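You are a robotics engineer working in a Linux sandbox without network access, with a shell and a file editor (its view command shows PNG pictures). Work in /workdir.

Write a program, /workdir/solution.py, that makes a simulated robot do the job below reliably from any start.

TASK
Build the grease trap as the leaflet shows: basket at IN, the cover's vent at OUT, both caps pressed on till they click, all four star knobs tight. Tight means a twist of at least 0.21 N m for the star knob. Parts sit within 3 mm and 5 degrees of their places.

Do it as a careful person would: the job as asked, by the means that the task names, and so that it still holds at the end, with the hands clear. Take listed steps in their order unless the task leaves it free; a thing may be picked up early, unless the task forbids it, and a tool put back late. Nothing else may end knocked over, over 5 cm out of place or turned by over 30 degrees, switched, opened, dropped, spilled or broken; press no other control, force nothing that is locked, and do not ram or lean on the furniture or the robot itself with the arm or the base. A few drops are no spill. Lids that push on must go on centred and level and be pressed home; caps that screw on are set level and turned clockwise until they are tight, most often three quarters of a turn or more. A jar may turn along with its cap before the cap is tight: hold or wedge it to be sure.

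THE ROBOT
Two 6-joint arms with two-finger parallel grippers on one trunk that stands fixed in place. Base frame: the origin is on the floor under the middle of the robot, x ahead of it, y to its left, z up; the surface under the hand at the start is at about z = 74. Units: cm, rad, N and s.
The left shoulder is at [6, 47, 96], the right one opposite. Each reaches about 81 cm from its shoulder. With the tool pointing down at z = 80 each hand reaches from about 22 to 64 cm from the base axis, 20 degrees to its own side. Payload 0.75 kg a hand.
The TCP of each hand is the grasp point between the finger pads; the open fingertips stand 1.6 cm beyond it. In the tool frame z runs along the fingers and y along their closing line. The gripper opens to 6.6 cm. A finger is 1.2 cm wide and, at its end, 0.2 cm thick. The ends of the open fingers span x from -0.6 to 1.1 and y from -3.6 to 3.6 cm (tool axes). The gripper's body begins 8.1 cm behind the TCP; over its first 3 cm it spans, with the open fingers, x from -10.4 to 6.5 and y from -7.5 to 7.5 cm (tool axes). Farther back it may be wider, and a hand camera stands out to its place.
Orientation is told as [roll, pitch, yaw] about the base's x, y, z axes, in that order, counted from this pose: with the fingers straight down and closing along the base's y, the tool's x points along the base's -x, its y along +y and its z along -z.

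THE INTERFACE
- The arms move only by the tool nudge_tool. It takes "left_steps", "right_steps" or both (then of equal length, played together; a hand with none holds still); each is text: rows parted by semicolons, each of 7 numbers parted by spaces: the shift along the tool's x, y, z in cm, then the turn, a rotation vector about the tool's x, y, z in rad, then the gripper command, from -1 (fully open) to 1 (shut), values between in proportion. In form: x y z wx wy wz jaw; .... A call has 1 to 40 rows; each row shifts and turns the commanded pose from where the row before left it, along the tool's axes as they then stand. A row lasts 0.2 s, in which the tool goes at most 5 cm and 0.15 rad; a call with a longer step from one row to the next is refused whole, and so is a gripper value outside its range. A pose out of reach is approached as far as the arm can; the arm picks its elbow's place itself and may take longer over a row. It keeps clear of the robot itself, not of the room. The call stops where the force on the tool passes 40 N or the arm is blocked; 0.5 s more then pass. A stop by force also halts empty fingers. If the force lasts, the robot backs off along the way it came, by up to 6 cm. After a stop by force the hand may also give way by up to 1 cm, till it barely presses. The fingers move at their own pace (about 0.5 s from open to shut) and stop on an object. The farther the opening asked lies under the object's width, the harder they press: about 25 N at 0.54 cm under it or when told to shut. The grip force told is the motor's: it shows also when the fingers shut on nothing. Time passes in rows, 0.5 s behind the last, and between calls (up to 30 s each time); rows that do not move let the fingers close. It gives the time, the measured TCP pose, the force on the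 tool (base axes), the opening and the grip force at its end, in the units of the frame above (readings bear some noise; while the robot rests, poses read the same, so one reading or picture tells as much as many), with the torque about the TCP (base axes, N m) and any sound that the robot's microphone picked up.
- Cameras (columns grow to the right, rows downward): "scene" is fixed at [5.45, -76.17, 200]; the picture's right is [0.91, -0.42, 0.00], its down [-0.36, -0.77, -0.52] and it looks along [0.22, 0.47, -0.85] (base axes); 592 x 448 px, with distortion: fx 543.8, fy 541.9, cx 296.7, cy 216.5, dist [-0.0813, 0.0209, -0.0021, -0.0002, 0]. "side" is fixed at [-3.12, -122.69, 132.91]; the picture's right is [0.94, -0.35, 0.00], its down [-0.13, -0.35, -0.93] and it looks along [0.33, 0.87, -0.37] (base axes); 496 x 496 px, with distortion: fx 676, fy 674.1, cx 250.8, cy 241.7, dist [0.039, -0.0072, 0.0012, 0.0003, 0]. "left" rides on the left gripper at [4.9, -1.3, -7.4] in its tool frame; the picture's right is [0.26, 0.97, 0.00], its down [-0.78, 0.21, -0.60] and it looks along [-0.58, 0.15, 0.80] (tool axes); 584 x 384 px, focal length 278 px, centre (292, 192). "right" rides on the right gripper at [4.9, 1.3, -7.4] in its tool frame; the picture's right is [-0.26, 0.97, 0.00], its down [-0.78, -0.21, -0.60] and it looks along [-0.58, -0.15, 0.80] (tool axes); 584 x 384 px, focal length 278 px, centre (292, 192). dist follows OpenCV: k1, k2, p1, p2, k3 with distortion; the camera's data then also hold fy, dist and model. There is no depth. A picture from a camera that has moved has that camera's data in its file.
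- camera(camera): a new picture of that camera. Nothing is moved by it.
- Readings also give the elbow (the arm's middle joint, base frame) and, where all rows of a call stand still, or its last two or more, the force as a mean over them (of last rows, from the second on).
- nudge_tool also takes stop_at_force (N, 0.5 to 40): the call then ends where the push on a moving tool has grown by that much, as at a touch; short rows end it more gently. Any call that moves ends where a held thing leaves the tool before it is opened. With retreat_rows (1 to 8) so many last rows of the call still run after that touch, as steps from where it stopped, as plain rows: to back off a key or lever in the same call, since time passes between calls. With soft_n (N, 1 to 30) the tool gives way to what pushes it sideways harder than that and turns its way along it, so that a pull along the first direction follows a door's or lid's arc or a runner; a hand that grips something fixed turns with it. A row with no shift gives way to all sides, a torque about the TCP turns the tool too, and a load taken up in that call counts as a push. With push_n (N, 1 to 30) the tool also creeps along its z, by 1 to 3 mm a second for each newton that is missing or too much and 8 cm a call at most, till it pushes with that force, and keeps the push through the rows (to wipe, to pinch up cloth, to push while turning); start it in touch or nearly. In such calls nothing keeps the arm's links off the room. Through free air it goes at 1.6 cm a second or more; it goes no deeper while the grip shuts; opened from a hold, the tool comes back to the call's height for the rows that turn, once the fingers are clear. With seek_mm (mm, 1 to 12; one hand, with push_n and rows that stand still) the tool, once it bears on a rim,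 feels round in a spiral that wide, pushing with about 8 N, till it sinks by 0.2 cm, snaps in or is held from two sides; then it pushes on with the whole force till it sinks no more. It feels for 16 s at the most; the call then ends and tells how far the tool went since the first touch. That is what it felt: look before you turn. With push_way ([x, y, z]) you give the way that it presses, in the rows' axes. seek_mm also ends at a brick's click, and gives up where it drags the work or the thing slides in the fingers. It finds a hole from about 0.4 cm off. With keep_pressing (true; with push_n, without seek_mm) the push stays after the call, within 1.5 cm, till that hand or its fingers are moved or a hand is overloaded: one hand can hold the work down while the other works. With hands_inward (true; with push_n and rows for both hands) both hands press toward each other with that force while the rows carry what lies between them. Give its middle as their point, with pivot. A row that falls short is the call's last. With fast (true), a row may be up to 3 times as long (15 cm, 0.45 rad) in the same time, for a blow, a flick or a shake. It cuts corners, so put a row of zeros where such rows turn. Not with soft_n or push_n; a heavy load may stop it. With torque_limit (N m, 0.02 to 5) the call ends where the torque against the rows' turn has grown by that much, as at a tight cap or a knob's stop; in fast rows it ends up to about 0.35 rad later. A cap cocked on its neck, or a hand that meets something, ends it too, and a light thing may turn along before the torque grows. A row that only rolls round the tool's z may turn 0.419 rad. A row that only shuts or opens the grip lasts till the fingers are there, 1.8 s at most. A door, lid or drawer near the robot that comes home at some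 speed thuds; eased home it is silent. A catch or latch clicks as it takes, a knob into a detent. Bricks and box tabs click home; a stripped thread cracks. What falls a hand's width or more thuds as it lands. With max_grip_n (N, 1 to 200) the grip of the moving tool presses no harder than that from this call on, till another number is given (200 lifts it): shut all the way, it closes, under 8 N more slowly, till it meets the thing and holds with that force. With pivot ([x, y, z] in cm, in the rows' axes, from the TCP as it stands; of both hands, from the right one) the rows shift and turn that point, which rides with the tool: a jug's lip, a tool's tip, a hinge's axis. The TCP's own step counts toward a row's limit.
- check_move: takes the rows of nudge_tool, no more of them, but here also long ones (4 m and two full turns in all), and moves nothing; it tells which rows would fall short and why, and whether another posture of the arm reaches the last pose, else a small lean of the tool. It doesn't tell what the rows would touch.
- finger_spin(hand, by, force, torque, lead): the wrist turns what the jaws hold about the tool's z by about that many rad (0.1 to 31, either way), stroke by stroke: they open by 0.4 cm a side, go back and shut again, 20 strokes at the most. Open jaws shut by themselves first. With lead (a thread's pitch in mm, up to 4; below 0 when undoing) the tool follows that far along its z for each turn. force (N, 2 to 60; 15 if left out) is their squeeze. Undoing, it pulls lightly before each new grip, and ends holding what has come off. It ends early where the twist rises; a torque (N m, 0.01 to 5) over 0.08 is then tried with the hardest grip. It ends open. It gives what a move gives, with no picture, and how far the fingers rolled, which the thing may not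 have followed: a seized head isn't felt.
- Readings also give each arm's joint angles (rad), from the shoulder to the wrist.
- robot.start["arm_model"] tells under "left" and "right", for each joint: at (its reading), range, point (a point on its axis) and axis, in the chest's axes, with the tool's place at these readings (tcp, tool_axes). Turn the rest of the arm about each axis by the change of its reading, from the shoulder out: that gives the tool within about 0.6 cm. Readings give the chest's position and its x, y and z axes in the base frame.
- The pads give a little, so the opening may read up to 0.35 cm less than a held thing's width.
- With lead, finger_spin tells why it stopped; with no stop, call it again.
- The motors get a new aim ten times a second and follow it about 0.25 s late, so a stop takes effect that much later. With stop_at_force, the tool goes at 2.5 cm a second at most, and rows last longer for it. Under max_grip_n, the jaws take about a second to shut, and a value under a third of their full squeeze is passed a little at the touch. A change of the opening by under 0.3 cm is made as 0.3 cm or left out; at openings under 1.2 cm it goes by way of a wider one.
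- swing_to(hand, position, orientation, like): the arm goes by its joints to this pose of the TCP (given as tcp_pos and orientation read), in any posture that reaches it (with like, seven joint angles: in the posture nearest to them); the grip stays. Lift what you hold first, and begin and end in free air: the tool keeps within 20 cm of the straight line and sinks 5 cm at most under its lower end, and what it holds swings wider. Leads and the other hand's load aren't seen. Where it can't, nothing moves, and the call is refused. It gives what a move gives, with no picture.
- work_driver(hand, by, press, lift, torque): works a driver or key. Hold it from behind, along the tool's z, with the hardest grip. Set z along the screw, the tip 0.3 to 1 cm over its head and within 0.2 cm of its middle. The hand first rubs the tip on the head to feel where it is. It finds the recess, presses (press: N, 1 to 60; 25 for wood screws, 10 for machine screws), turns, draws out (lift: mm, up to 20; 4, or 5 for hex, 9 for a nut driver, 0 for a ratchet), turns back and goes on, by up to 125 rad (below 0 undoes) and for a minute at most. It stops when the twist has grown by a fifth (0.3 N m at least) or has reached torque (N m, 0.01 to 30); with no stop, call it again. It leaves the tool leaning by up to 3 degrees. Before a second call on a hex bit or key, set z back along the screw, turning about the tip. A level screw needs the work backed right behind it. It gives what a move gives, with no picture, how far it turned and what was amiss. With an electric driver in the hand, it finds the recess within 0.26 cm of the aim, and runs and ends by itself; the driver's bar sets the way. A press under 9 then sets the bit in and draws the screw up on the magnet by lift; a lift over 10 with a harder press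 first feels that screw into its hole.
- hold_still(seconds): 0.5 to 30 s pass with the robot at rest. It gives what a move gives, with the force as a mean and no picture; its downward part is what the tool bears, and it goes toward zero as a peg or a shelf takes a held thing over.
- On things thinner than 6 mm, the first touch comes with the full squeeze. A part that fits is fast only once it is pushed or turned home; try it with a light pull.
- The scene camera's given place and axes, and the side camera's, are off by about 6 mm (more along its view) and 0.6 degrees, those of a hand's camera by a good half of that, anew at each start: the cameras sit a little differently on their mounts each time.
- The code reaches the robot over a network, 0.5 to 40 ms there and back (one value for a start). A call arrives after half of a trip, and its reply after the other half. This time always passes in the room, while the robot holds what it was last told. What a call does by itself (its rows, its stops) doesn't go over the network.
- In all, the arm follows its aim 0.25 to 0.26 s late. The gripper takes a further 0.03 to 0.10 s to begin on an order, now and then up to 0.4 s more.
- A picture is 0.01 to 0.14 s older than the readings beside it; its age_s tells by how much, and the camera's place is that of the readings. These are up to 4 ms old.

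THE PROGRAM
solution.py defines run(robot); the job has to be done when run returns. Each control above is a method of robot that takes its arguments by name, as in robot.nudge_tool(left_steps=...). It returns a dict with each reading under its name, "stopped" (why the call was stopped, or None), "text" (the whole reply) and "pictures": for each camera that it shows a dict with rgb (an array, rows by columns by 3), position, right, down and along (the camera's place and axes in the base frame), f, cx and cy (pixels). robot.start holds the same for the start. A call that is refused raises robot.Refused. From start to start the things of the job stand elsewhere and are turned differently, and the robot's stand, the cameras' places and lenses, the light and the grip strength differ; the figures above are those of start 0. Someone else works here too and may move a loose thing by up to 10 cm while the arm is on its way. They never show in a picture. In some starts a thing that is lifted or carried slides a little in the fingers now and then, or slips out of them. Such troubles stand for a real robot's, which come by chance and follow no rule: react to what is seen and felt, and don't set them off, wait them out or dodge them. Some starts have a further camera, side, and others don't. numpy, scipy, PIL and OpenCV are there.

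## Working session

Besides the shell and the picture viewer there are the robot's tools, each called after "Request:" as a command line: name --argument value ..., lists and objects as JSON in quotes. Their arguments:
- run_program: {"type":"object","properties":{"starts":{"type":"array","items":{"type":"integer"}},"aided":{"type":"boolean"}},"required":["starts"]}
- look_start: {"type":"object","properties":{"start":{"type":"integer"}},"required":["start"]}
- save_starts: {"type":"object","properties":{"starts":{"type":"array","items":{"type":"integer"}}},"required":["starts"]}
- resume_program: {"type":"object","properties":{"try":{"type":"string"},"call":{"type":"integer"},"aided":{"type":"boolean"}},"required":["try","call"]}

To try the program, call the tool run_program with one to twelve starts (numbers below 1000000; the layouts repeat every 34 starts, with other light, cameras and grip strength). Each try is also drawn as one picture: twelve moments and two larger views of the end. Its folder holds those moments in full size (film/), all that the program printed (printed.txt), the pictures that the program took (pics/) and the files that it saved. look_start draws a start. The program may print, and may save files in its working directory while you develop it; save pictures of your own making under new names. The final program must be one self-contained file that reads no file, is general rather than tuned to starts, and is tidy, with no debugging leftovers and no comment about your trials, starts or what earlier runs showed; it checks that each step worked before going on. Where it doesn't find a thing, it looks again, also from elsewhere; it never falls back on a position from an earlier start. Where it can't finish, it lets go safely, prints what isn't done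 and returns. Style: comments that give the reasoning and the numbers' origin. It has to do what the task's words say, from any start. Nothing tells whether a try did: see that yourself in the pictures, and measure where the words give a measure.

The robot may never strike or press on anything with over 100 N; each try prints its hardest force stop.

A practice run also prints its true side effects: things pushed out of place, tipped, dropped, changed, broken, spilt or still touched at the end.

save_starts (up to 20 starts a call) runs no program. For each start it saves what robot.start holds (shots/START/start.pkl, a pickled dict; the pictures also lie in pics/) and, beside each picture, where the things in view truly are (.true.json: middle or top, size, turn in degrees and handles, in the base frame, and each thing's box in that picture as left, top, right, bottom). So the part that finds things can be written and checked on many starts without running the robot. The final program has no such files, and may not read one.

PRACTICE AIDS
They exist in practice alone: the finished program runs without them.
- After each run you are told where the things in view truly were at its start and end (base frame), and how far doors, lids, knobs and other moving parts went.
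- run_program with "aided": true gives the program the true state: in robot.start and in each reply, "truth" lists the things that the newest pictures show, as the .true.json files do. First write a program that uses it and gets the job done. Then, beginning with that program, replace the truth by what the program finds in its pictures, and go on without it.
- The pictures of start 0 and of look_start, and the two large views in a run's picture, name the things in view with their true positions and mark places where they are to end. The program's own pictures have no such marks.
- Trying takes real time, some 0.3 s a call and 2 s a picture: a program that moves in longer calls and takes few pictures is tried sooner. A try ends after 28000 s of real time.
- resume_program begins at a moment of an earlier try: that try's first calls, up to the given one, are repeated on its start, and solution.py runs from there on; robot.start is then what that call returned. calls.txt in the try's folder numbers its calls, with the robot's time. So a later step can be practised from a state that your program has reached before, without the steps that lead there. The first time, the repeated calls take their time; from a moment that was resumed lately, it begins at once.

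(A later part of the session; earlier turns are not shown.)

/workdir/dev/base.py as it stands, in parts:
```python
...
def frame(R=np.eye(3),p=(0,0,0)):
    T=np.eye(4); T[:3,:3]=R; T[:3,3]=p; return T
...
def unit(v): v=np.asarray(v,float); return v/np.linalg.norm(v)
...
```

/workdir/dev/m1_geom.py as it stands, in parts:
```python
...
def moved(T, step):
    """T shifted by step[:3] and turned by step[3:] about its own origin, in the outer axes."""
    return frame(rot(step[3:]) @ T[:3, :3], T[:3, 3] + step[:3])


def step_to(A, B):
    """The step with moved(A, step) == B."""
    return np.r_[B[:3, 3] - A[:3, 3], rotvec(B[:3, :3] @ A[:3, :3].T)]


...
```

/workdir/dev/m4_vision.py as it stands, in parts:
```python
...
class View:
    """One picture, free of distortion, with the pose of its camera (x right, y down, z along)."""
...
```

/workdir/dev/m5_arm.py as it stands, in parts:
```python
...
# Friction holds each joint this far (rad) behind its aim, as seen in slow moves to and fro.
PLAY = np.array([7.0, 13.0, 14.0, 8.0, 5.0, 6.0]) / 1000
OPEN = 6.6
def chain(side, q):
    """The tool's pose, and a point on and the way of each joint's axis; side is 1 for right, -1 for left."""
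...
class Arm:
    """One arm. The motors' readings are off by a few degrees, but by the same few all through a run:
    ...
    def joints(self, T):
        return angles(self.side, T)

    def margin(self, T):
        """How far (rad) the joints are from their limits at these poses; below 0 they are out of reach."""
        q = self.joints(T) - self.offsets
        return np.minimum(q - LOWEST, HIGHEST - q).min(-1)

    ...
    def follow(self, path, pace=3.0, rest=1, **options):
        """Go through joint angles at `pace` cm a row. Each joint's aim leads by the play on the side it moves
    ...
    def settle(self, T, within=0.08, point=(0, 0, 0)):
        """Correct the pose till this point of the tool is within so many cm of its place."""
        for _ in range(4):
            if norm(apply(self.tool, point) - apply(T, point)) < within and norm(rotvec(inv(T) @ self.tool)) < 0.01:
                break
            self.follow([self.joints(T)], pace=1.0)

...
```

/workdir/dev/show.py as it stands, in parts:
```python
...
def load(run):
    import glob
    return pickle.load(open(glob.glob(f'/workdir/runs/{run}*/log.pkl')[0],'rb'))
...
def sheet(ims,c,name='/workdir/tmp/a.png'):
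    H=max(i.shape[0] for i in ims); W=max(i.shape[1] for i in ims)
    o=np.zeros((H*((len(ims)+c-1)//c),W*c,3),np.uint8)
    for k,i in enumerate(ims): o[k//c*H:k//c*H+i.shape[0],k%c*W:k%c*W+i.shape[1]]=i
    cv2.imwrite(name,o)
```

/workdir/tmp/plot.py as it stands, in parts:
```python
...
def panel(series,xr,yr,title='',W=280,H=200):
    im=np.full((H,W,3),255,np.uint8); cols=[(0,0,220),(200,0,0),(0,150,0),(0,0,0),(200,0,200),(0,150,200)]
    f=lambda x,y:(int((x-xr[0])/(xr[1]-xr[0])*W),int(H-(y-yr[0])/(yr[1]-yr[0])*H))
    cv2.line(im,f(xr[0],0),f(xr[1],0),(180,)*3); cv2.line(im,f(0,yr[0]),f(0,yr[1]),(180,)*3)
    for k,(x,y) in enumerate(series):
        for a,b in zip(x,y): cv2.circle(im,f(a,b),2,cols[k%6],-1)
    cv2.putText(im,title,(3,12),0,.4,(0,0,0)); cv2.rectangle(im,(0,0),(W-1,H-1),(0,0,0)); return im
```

View /workdir/tmp/a.png

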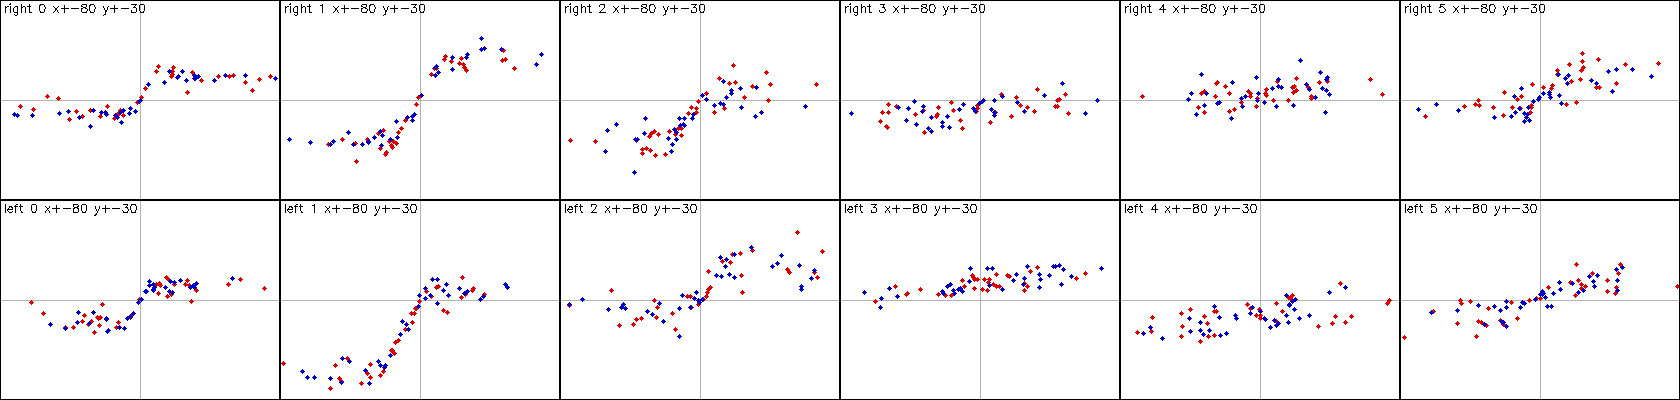

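```bash
cd /workdir; python - <<'E'
import sys,pickle,glob; sys.path[:0]=['dev','tmp']
from show import *; from plot import panel; from m5_arm import *
np.set_printoptions(precision=3)
o=pickle.load(open(sorted(glob.glob('runs/*/o.pkl'))[-1],'rb')); ims=[]
for h,s in(('right',1),('left',-1)):
    d=[e for e in o if e[0]==h]; Q=np.array([e[6][h+'_joint angles'] for e in d])[:,[0,1,3,4,5,6]]
    E=np.array([step_to(chain(s,q)[0],chain(s,e[5])[0]) for q,e in zip(Q,d)]); print(h,E.mean(0),E.std(0),1000*(Q-[e[5] for e in d]).std(0))
    print(np.array([e[6]['chest position'] for e in d]).std(0))
    C=np.array([e[3] for e in d])
    for j in range(6):
        x=1000*(C[1:,j]-Q[:-1,j]); y=1000*(C[1:,j]-Q[1:,j]); b=np.median(y)
        print(j,'up %.1f+-%.1f down %.1f+-%.1f'%(y[x>b+16].mean(),y[x>b+16].std(),y[x<b-16].mean(),y[x<b-16].std()))
        ims.append(panel([(x,y)],(-80,80),(-30,30),f'{h} {j} x+-80 y+-30'))
    # torque from force vs lag
    tau=[]
    for q,e in zip(Q,d):
        T,o_,ax=chain(s,q); F=np.array(e[6][h+'_ft_force']); M=np.array(e[6][h+'_torque'])
        tau.append([(np.cross(T[:3,3]-p,F)/100+M)@a for p,a in zip(o_,ax)])
    tau=np.array(tau)
    for j in range(6):
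        k=np.polyfit((C-Q)[:,j],tau[:,j],1); print('  K',k,'res',np.std(tau[:,j]-np.polyval(k,(C-Q)[:,j])),'tau std',tau[:,j].std())
sheet(ims,6)
L=load('008')
for h,s in(('right',1),('left',-1)):
    M=[];M2=[]
    for d in L:
        if d['cam']==h:
            q=np.array(d['r'][h+'_joint angles'])[[0,1,3,4,5,6]]; M.append(step_to(np.eye(4),inv(chain(s,q)[0])@View(d).pose))
            M2.append(step_to(np.eye(4),inv(frame(Rotation.from_euler('xyz',d['r'][h+'_orientation']).as_matrix()@DOWN,d['r'][h+'_tcp_pos']))@View(d).pose))
    print(h,np.mean(M,0),np.std(M,0),'\n',np.mean(M2,0),np.std(M2,0))
print({k:v for k,v in L[0].items() if k not in('rgb','r','truth')})
print(pickle.load(open('shots/16/start.pkl','rb'))['arm_model']['right'])
E
```

```text
right [ 0.013  0.005  0.028  0.    -0.001 -0.001] [0.024 0.024 0.035 0.001 0.001 0.001] [0.626 0.757 1.149 0.819 1.086 0.904]
[0. 0. 0.]
0 up 6.9+-1.6 down -3.7+-2.1
1 up 12.5+-2.4 down -12.7+-2.1
2 up 1.4+-3.6 down -13.1+-3.7
3 up -1.2+-2.7 down -5.2+-2.5
4 up 3.7+-3.0 down 0.7+-3.6
5 up 8.1+-3.3 down -1.5+-3.0
  K [-33.542   0.093] res 0.24014467516151955 tau std 0.30369832072742065
  K [-18.665   0.284] res 0.6490211932225283 tau std 0.6837417718818535
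  K [-188.503   -1.157] res 0.8425468566594785 tau std 1.5863838912757275
  K [-14.278  -0.027] res 0.12954223054821318 tau std 0.13673546078411283
  K [16.122 -0.185] res 1.0954153143749024 tau std 1.0967369590170868
  K [-10.975   0.031] res 0.050265709874804505 tau std 0.0758638190856717
left [ 0.008 -0.011  0.028 -0.    -0.001  0.001] [0.022 0.026 0.033 0.001 0.001 0.001] [0.603 0.736 1.062 0.729 1.046 0.897]
[0. 0. 0.]
0 up 4.2+-1.7 down -6.0+-2.4
1 up 1.7+-2.2 down -21.9+-2.7
2 up 9.7+-4.4 down -3.9+-2.8
3 up 7.4+-2.4 down 1.9+-1.7
4 up -2.3+-3.4 down -7.6+-3.2
5 up 6.4+-2.7 down -3.7+-2.8
  K [-28.591  -0.004] res 0.22815224339203544 tau std 0.2734221222821954
  K [-33.52   -0.163] res 0.6192855878751602 tau std 0.7140754870033991
  K [-167.135    0.494] res 0.844951349994148 tau std 1.4299504626410038
  K [-1.801  0.017] res 0.14518574575436036 tau std 0.14528609256673788
  K [ 5.005 -0.041] res 0.9491393570670128 tau std 0.9493308289006112
  K [-10.793   0.015] res 0.044511371671523976 tau std 0.07006770827920004
right [ 4.839  1.295 -7.508 -0.45  -0.583  1.76 ] [0.087 0.059 0.053 0.002 0.001 0.001] 
 [ 4.841  1.282 -7.495 -0.449 -0.582  1.759] [0.093 0.047 0.04  0.002 0.001 0.001]
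left [ 4.862 -1.293 -7.428 -0.544 -0.419  1.263] [0.028 0.033 0.028 0.001 0.002 0.001] 
 [ 4.867 -1.276 -7.404 -0.544 -0.419  1.264] [0.028 0.028 0.018 0.001 0.002 0.001]
{'position': array([42.35, 40.77, 91.78]), 'right': array([-0.255,  0.967, -0.005]), 'down': array([0.771, 0.206, 0.603]), 'along': array([ 0.584,  0.15 , -0.798]), 'f': 278.3, 'cx': 292.0, 'cy': 192.0, 'age_s': 0.02, 'cam': 'left', 'tag': 'fingers'}
{'at': [0.95784, 0.52796, 0.0, 1.03132, 0.00035, 1.60623, 0.95086], 'range': [[-3.05433, 3.05433], [-1.81514, 1.22173], [0.0, 0.0], [0.03491, 3.10669], [-3.05433, 3.05433], [-1.8326, 2.19911], [-3.05433, 3.05433]], 'point': [[6.0, -47.0, -4.81], [6.0, -47.0, 0.0], [6.0, -47.0, 0.0], [17.65, -30.43, 22.92], [29.16, -14.07, 23.15], [34.91, -5.9, 23.27], [34.77, -6.1, 12.79]], 'axis': [[0.0, 0.0, 1.0], [-0.8179, 0.5753, 0.0], [0.0, 0.0, 0.0], [-0.8179, 0.5753, 0.0], [0.5753, 0.8179, 0.0116], [-0.8179, 0.5753, 0.0003], [-0.0139, -0.0192, -0.9997]], 'slides': [False, False, False, False, False, False, False], 'tcp': [34.64, -6.28, 3.3], 'tool_axes': [[-0.9999, -0.0061, 0.0133], [-0.0063, 0.9998, -0.0191], [-0.0131, -0.0192, -0.9997]]}
```

View /workdir/tmp/a.png

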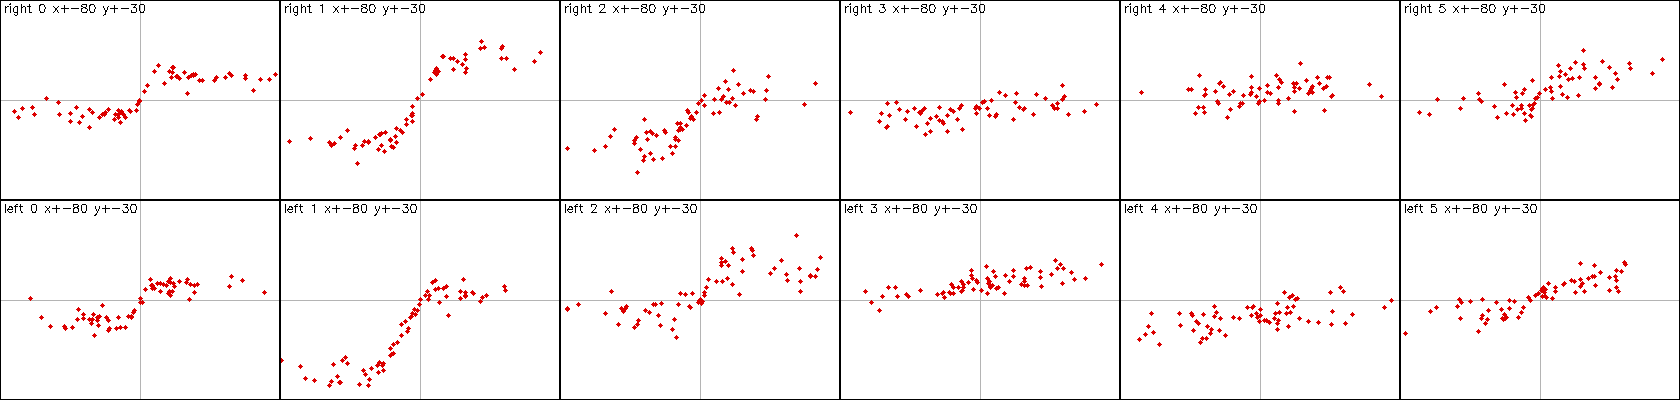

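```bash
cd /workdir; sed -i 's/PLAY = np.array(\[7.0, 13.0, 14.0, 8.0, 5.0, 6.0\])/PLAY = np.array([5.0, 11.8, 6.8, 2.3, 2.0, 4.5])/' dev/m5_arm.py
cat > solution.py <<'E'
import sys,pickle; sys.path.insert(0,'/workdir/dev')
from m5_arm import *
np.set_printoptions(precision=2,suppress=True,linewidth=200)
def aim(arm,eye,at,down):
    z=unit(np.array(at,float)-eye); x=unit(np.cross(down,z))
    return frame(np.c_[x,np.cross(z,x),z],eye)@inv(arm.mount)
def run(robot):
    sys.stdout=open('out.txt','w'); log=[]
    A={h:Arm(robot,h) for h in('left','right')}
    def pic(c,tag):
        p=robot.camera(camera=c); d=dict(p['pictures'][c]); d.update(cam=c,tag=tag,truth=p.get('truth'),r={k:v for k,v in a.reply.items() if k not in('pictures','text')}); log.append(d)
    def jgo(a,T):
        q=a.joints(T); print(a.name,a.margin(T),q); a.follow(np.linspace(a.q,q,12)[1:],pace=4.5)
    for h,a in A.items():
        s=a.side; jgo(a,aim(a,np.array([40,-s*46,116]),(40+14,-s*46,74),(1,0,0)))
    pic('scene','s')
    for h,a in A.items():
        s=a.side
        for x,y in((40,-s*46),(52,-s*36),(44,-s*12),(40,-s*46)):
            jgo(a,aim(a,np.array([x,y,116]),(x+14,y,74),(1,0,0))); 
            if len([d for d in log if d['cam']==h])<3: pic(h,'survey')
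        for k in range(3):
            T=moved(a.tool,np.r_[np.random.randn(3)*.7,np.random.randn(3)*.02]); c=a.reply['clock']; a.settle(T); print(step_to(T,a.tool),a.reply['clock']-c)
    pickle.dump(log,open('log.pkl','wb'))
E
```

```text
(no output)
```

Request:
run_program --starts '[11,12,29]' --aided true

```text
start 11: the program ran to its end; ended at 34 s after 31 calls; force stops 0; side effects: none; picture: runs/011_start11/film.png
truly, at the start (base frame, cm): grease trap tank middle [59.1, -7.9, 81.2], turned 1.0 degrees; strainer basket middle [60.8, -45.1, 80.7], turned 79.0 degrees; weir plate middle [62.4, -28.4, 80.9], turned -94.0 degrees; scum plate middle [61.9, -35.6, 80.9], turned -94.0 degrees; weir plate middle [62.2, -32.0, 80.9], turned -94.0 degrees; scum plate middle [61.6, -39.2, 80.9], turned -94.0 degrees; inlet pipe middle [45.8, -29.6, 79.2], turned -94.0 degrees; outlet tee middle [42.0, -64.0, 76.3], turned 132.0 degrees; grease trap cover middle [69.6, 23.9, 76.8], turned -108.0 degrees; rodding cap middle [40.7, 21.1, 75.9], turned -21.0 degrees; star knob middle [55.1, 44.5, 74.8], turned 61.0 degrees; star knob middle [41.6, 44.1, 74.8], turned -75.0 degrees; star knob middle [48.9, 29.3, 75.6], turned 154.0 degrees; star knob middle [42.6, 33.8, 75.6], turned -70.0 degrees; vent cap middle [46.6, 12.3, 75.6], turned 28.0 degrees; lid board middle [55.1, 25.0, 74.4], turned -90.0 degrees
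truly, at the end (base frame, cm): grease trap tank middle [59.1, -7.9, 81.2], turned 1.0 degrees; strainer basket middle [60.8, -45.1, 80.7], turned 79.0 degrees; weir plate middle [62.4, -28.4, 80.9], turned -94.0 degrees; scum plate middle [61.9, -35.6, 80.9], turned -94.0 degrees; weir plate middle [62.2, -32.0, 80.9], turned -94.0 degrees; scum plate middle [61.6, -39.2, 80.9], turned -94.0 degrees; inlet pipe middle [45.8, -29.6, 79.2], turned -94.0 degrees; outlet tee middle [42.0, -64.0, 76.3], turned 132.0 degrees; grease trap cover middle [69.6, 23.9, 76.8], turned -108.0 degrees; rodding cap middle [40.7, 21.1, 75.9], turned -21.0 degrees; star knob middle [55.1, 44.5, 74.8], turned 61.0 degrees; star knob middle [41.6, 44.1, 74.8], turned -75.0 degrees; star knob middle [48.9, 29.3, 75.6], turned 154.0 degrees; star knob middle [42.6, 33.8, 75.6], turned -70.0 degrees; vent cap middle [46.6, 12.3, 75.6], turned 28.0 degrees; trap parts board middle [54.2, -38.3, 79.1], turned -94.0 degrees

start 12: the program ran to its end; ended at 41 s after 37 calls; force stops 0; side effects: none; picture: runs/011_start12/film.png
truly, at the start (base frame, cm): grease trap tank middle [55.1, -7.7, 81.2], turned -92.0 degrees; strainer basket middle [62.5, -56.8, 80.3], turned -60.0 degrees; weir plate middle [62.5, -28.4, 80.9], turned -90.0 degrees; scum plate middle [62.5, -35.6, 80.9], turned -90.0 degrees; weir plate middle [62.5, -32.0, 80.9], turned -90.0 degrees; scum plate middle [62.5, -39.2, 80.9], turned -90.0 degrees; inlet pipe middle [46.0, -30.9, 79.2], turned -90.0 degrees; outlet tee middle [48.1, -49.7, 80.3], turned 126.0 degrees; grease trap cover middle [60.5, 25.0, 76.8], turned -90.0 degrees; rodding cap middle [43.0, 19.7, 75.9], turned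 68.0 degrees; star knob middle [44.9, 37.1, 75.6], turned 174.0 degrees; star knob middle [46.4, 43.7, 74.8], turned 105.0 degrees; star knob middle [45.6, 31.9, 75.6], turned 174.0 degrees; star knob middle [41.3, 29.4, 75.6], turned 180.0 degrees; vent cap middle [39.7, 10.2, 75.2], turned 8.0 degrees; lid board middle [55.0, 25.0, 74.4], turned -90.0 degrees
truly, at the end (base frame, cm): grease trap tank middle [55.1, -7.7, 81.2], turned -92.0 degrees; strainer basket middle [62.5, -56.8, 80.3], turned -60.0 degrees; weir plate middle [62.5, -28.4, 80.9], turned -90.0 degrees; scum plate middle [62.5, -35.6, 80.9], turned -90.0 degrees; weir plate middle [62.5, -32.0, 80.9], turned -90.0 degrees; scum plate middle [62.5, -39.2, 80.9], turned -90.0 degrees; inlet pipe middle [46.0, -30.9, 79.2], turned -90.0 degrees; outlet tee middle [48.1, -49.7, 80.3], turned 126.0 degrees; grease trap cover middle [60.5, 25.0, 76.8], turned -90.0 degrees; rodding cap middle [43.0, 19.7, 75.9], turned 68.0 degrees; star knob middle [44.9, 37.1, 75.6], turned 174.0 degrees; star knob middle [46.4, 43.7, 74.8], turned 105.0 degrees; star knob middle [45.6, 31.9, 75.6], turned 174.0 degrees; star knob middle [41.3, 29.4, 75.6], turned 180.0 degrees; vent cap middle [39.7, 10.2, 75.2], turned 8.0 degrees; trap parts board middle [55.0, -38.9, 79.1], turned -90.0 degrees

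start 29: the program ran to its end; ended at 38 s after 34 calls; force stops 0; side effects: none; picture: runs/011_start29/film.png
truly, at the start (base frame, cm): grease trap tank middle [43.8, -2.3, 81.2], turned 100.0 degrees; strainer basket middle [57.4, -48.1, 80.6], turned -120.0 degrees; weir plate middle [57.5, -23.4, 80.9], turned -90.0 degrees; scum plate middle [57.5, -30.6, 80.9], turned -90.0 degrees; weir plate middle [57.5, -27.0, 80.9], turned -90.0 degrees; scum plate middle [57.5, -34.2, 80.9], turned -90.0 degrees; inlet pipe middle [41.0, -25.9, 79.2], turned -90.0 degrees; outlet tee middle [33.3, -55.6, 76.3], turned -15.0 degrees; grease trap cover middle [55.5, 30.0, 76.8], turned -90.0 degrees; rodding cap middle [34.7, 21.5, 75.9], turned -4.0 degrees; star knob middle [45.3, 48.9, 74.8], turned -92.0 degrees; star knob middle [36.8, 49.1, 74.8], turned 45.0 degrees; star knob middle [42.5, 34.4, 75.6], turned 180.0 degrees; star knob middle [33.3, 32.8, 75.2], turned -116.0 degrees; vent cap middle [39.5, 19.0, 75.6], turned -180.0 degrees; lid board middle [50.0, 30.0, 74.4], turned -90.0 degrees
truly, at the end (base frame, cm): grease trap tank middle [43.8, -2.3, 81.2], turned 100.0 degrees; strainer basket middle [57.4, -48.1, 80.6], turned -120.0 degrees; weir plate middle [57.5, -23.4, 80.9], turned -90.0 degrees; scum plate middle [57.5, -30.6, 80.9], turned -90.0 degrees; weir plate middle [57.5, -27.0, 80.9], turned -90.0 degrees; scum plate middle [57.5, -34.2, 80.9], turned -90.0 degrees; inlet pipe middle [41.0, -25.9, 79.2], turned -90.0 degrees; outlet tee middle [33.3, -55.6, 76.3], turned -15.0 degrees; grease trap cover middle [55.5, 30.0, 76.8], turned -90.0 degrees; rodding cap middle [34.7, 21.5, 75.9], turned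 -4.0 degrees; star knob middle [45.3, 48.9, 74.8], turned -92.0 degrees; star knob middle [36.8, 49.1, 74.8], turned 45.0 degrees; star knob middle [42.5, 34.4, 75.6], turned 180.0 degrees; star knob middle [33.3, 32.8, 75.2], turned -116.0 degrees; vent cap middle [39.5, 19.0, 75.6], turned -180.0 degrees; trap parts board middle [50.0, -33.9, 79.1], turned -90.0 degrees
```

```bash
cd /workdir; cat runs/011*/out.txt runs/012*/out.txt; python - <<'E'
import sys; sys.path.insert(0,'dev')
from show import *
ims=[cv2.resize(d['rgb'][:,:,::-1],None,fx=.8,fy=.8,interpolation=cv2.INTER_AREA) for r in('011','013') for d in load(r)[1:]]
sheet(ims,3)
E
```

```text
left 0.10399117942302838 [ 0.02  0.23  1.25  0.01  1.98 -0.23]
right 0.1118415125315193 [ 0.03  0.23  1.26  0.01  1.97 -0.23]
left 0.10399117942302838 [ 0.02  0.23  1.25  0.01  1.98 -0.23]
left -0.4 [ 0.2   0.88  0.2   0.09  2.38 -0.  ]
left -0.4 [0.64 0.89 0.2  0.25 2.29 0.53]
left 0.10399117942302838 [ 0.02  0.23  1.25  0.01  1.98 -0.23]
[-0.01 -0.    0.05  0.    0.   -0.  ] 3.6000000000000014
[ 0.02  0.   -0.08  0.    0.    0.  ] 2.3999999999999986
[0.04 0.05 0.   0.   0.   0.  ] 2.5
right 0.1118415125315193 [ 0.03  0.23  1.26  0.01  1.97 -0.23]
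right -0.4 [ 0.2   0.88  0.2   0.09  2.38 -0.01]
right -0.4 [0.65 0.9  0.2  0.25 2.29 0.53]
right 0.1118415125315193 [ 0.03  0.23  1.26  0.01  1.97 -0.23]
[ 0.04  0.01 -0.01 -0.   -0.    0.  ] 2.3999999999999986
[-0.02 -0.06  0.03 -0.01 -0.   -0.  ] 1.6000000000000014
[ 0.03  0.   -0.09 -0.   -0.    0.  ] 4.5
left 0.1041729101884028 [ 0.02  0.24  1.25  0.01  1.98 -0.23]
right 0.11198459956984519 [ 0.02  0.23  1.26  0.01  1.97 -0.23]
left 0.1041729101884028 [ 0.02  0.24  1.25  0.01  1.98 -0.23]
left -0.4 [ 0.2   0.88  0.2   0.09  2.38 -0.01]
left -0.4 [0.64 0.89 0.2  0.25 2.29 0.53]
left 0.1041729101884028 [ 0.02  0.24  1.25  0.01  1.98 -0.23]
[-0.08 -0.07 -0.01 -0.    0.    0.  ] 4.600000000000001
[ 0.05  0.01 -0.02  0.   -0.   -0.  ] 2.6999999999999993
[ 0.06  0.02  0.25  0.01 -0.01  0.  ] 4.5
right 0.11198459956984519 [ 0.02  0.23  1.26  0.01  1.97 -0.23]
right -0.4 [ 0.2   0.88  0.2   0.09  2.38 -0.01]
right -0.4 [0.65 0.9  0.2  0.25 2.29 0.53]
right 0.11198459956984519 [ 0.02  0.23  1.26  0.01  1.97 -0.23]
[-0.03  0.02  0.04 -0.    0.   -0.  ] 2.6999999999999993
[ 0.03 -0.05  0.28  0.   -0.01  0.  ] 4.399999999999999
[-0.02  0.04 -0.03 -0.   -0.    0.  ] 5.0
left 0.1038713343582085 [ 0.02  0.24  1.25  0.01  1.98 -0.24]
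right 0.10892295439835009 [ 0.03  0.23  1.26  0.01  1.97 -0.23]
left 0.1038713343582085 [ 0.02  0.24  1.25  0.01  1.98 -0.24]
left -0.4 [ 0.2   0.88  0.2   0.09  2.38 -0.01]
left -0.4 [0.64 0.89 0.2  0.25 2.29 0.53]
left 0.1038713343582085 [ 0.02  0.24  1.25  0.01  1.98 -0.24]
[ 0.01  0.04  0.04  0.   -0.    0.  ] 1.9000000000000004
[ 0.05 -0.08 -0.25 -0.    0.    0.  ] 4.9
[-0.03  0.01  0.01  0.    0.    0.  ] 1.0
right 0.10892295439835009 [ 0.03  0.23  1.26  0.01  1.97 -0.23]
right -0.4 [ 0.2   0.88  0.2   0.09  2.38 -0.  ]
right -0.4 [0.65 0.9  0.2  0.25 2.29 0.53]
right 0.10892295439835009 [ 0.03  0.23  1.26  0.01  1.97 -0.23]
[ 0.01 -0.08  0.   -0.01 -0.   -0.  ] 4.199999999999999
[-0.04  0.08  0.23  0.   -0.01  0.  ] 4.300000000000004
[-0.03 -0.02 -0.05  0.    0.01  0.  ] 3.5999999999999943cat: 'runs/012*/out.txt': No such file or directory
Traceback (most recent call last):
  File "<stdin>", line 3, in <module>
  File "/workdir/dev/show.py", line 6, in load
    return pickle.load(open(glob.glob(f'/workdir/runs/{run}*/log.pkl')[0],'rb'))
                            ~~~~~~~~~~~~~~~~~~~~~~~~~~~~~~~~~~~~~~~~~~^^^
IndexError: list index out of range
```

View /workdir/tmp/a.png

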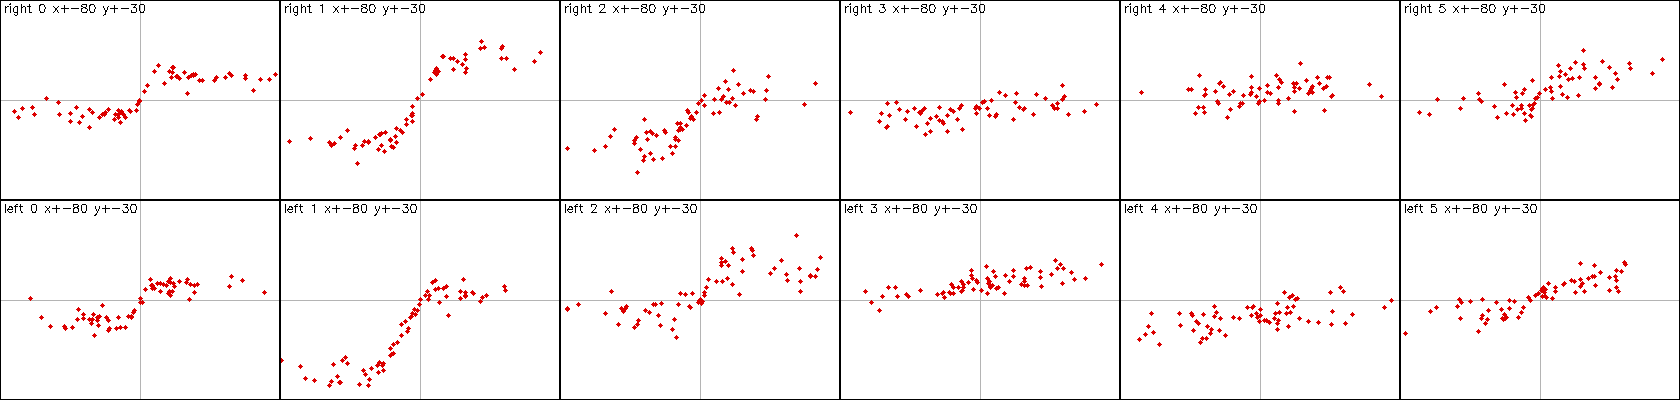

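```bash
cd /workdir; ls; ls dev tmp runs; wc -l dev/*.py
```

```text
dev
pics
runs
shots
solution.py
start0
tmp
dev:
__pycache__
base.py
m1_geom.py
m2_shape.py
m3_parts.py
m4_vision.py
m5_arm.py
parfit.py
parts0.py
show.py

runs:
003_start12
004_start0
005_start16
006_start16
007_start16
008_start16
009_start16
010_start16
011_start11
011_start12
011_start29

tmp:
T.pkl
a.png
b.png
b1.png
b2.png
b3.png
crop.py
lg.py
m0.png
m1.png
m2.png
m3.png
mont.py
mt.py
plot.py
t1.py
t2.py
t3.py
t4.py
t5.py
t6.py
t7.py
tab.py
tab2.py
tankP.pkl
tankP2.pkl
tankT.pkl
   96 dev/base.py
   89 dev/m1_geom.py
  106 dev/m2_shape.py
  105 dev/m3_parts.py
  200 dev/m4_vision.py
  189 dev/m5_arm.py
   42 dev/parfit.py
  159 dev/parts0.py
   24 dev/show.py
 1010 total
```

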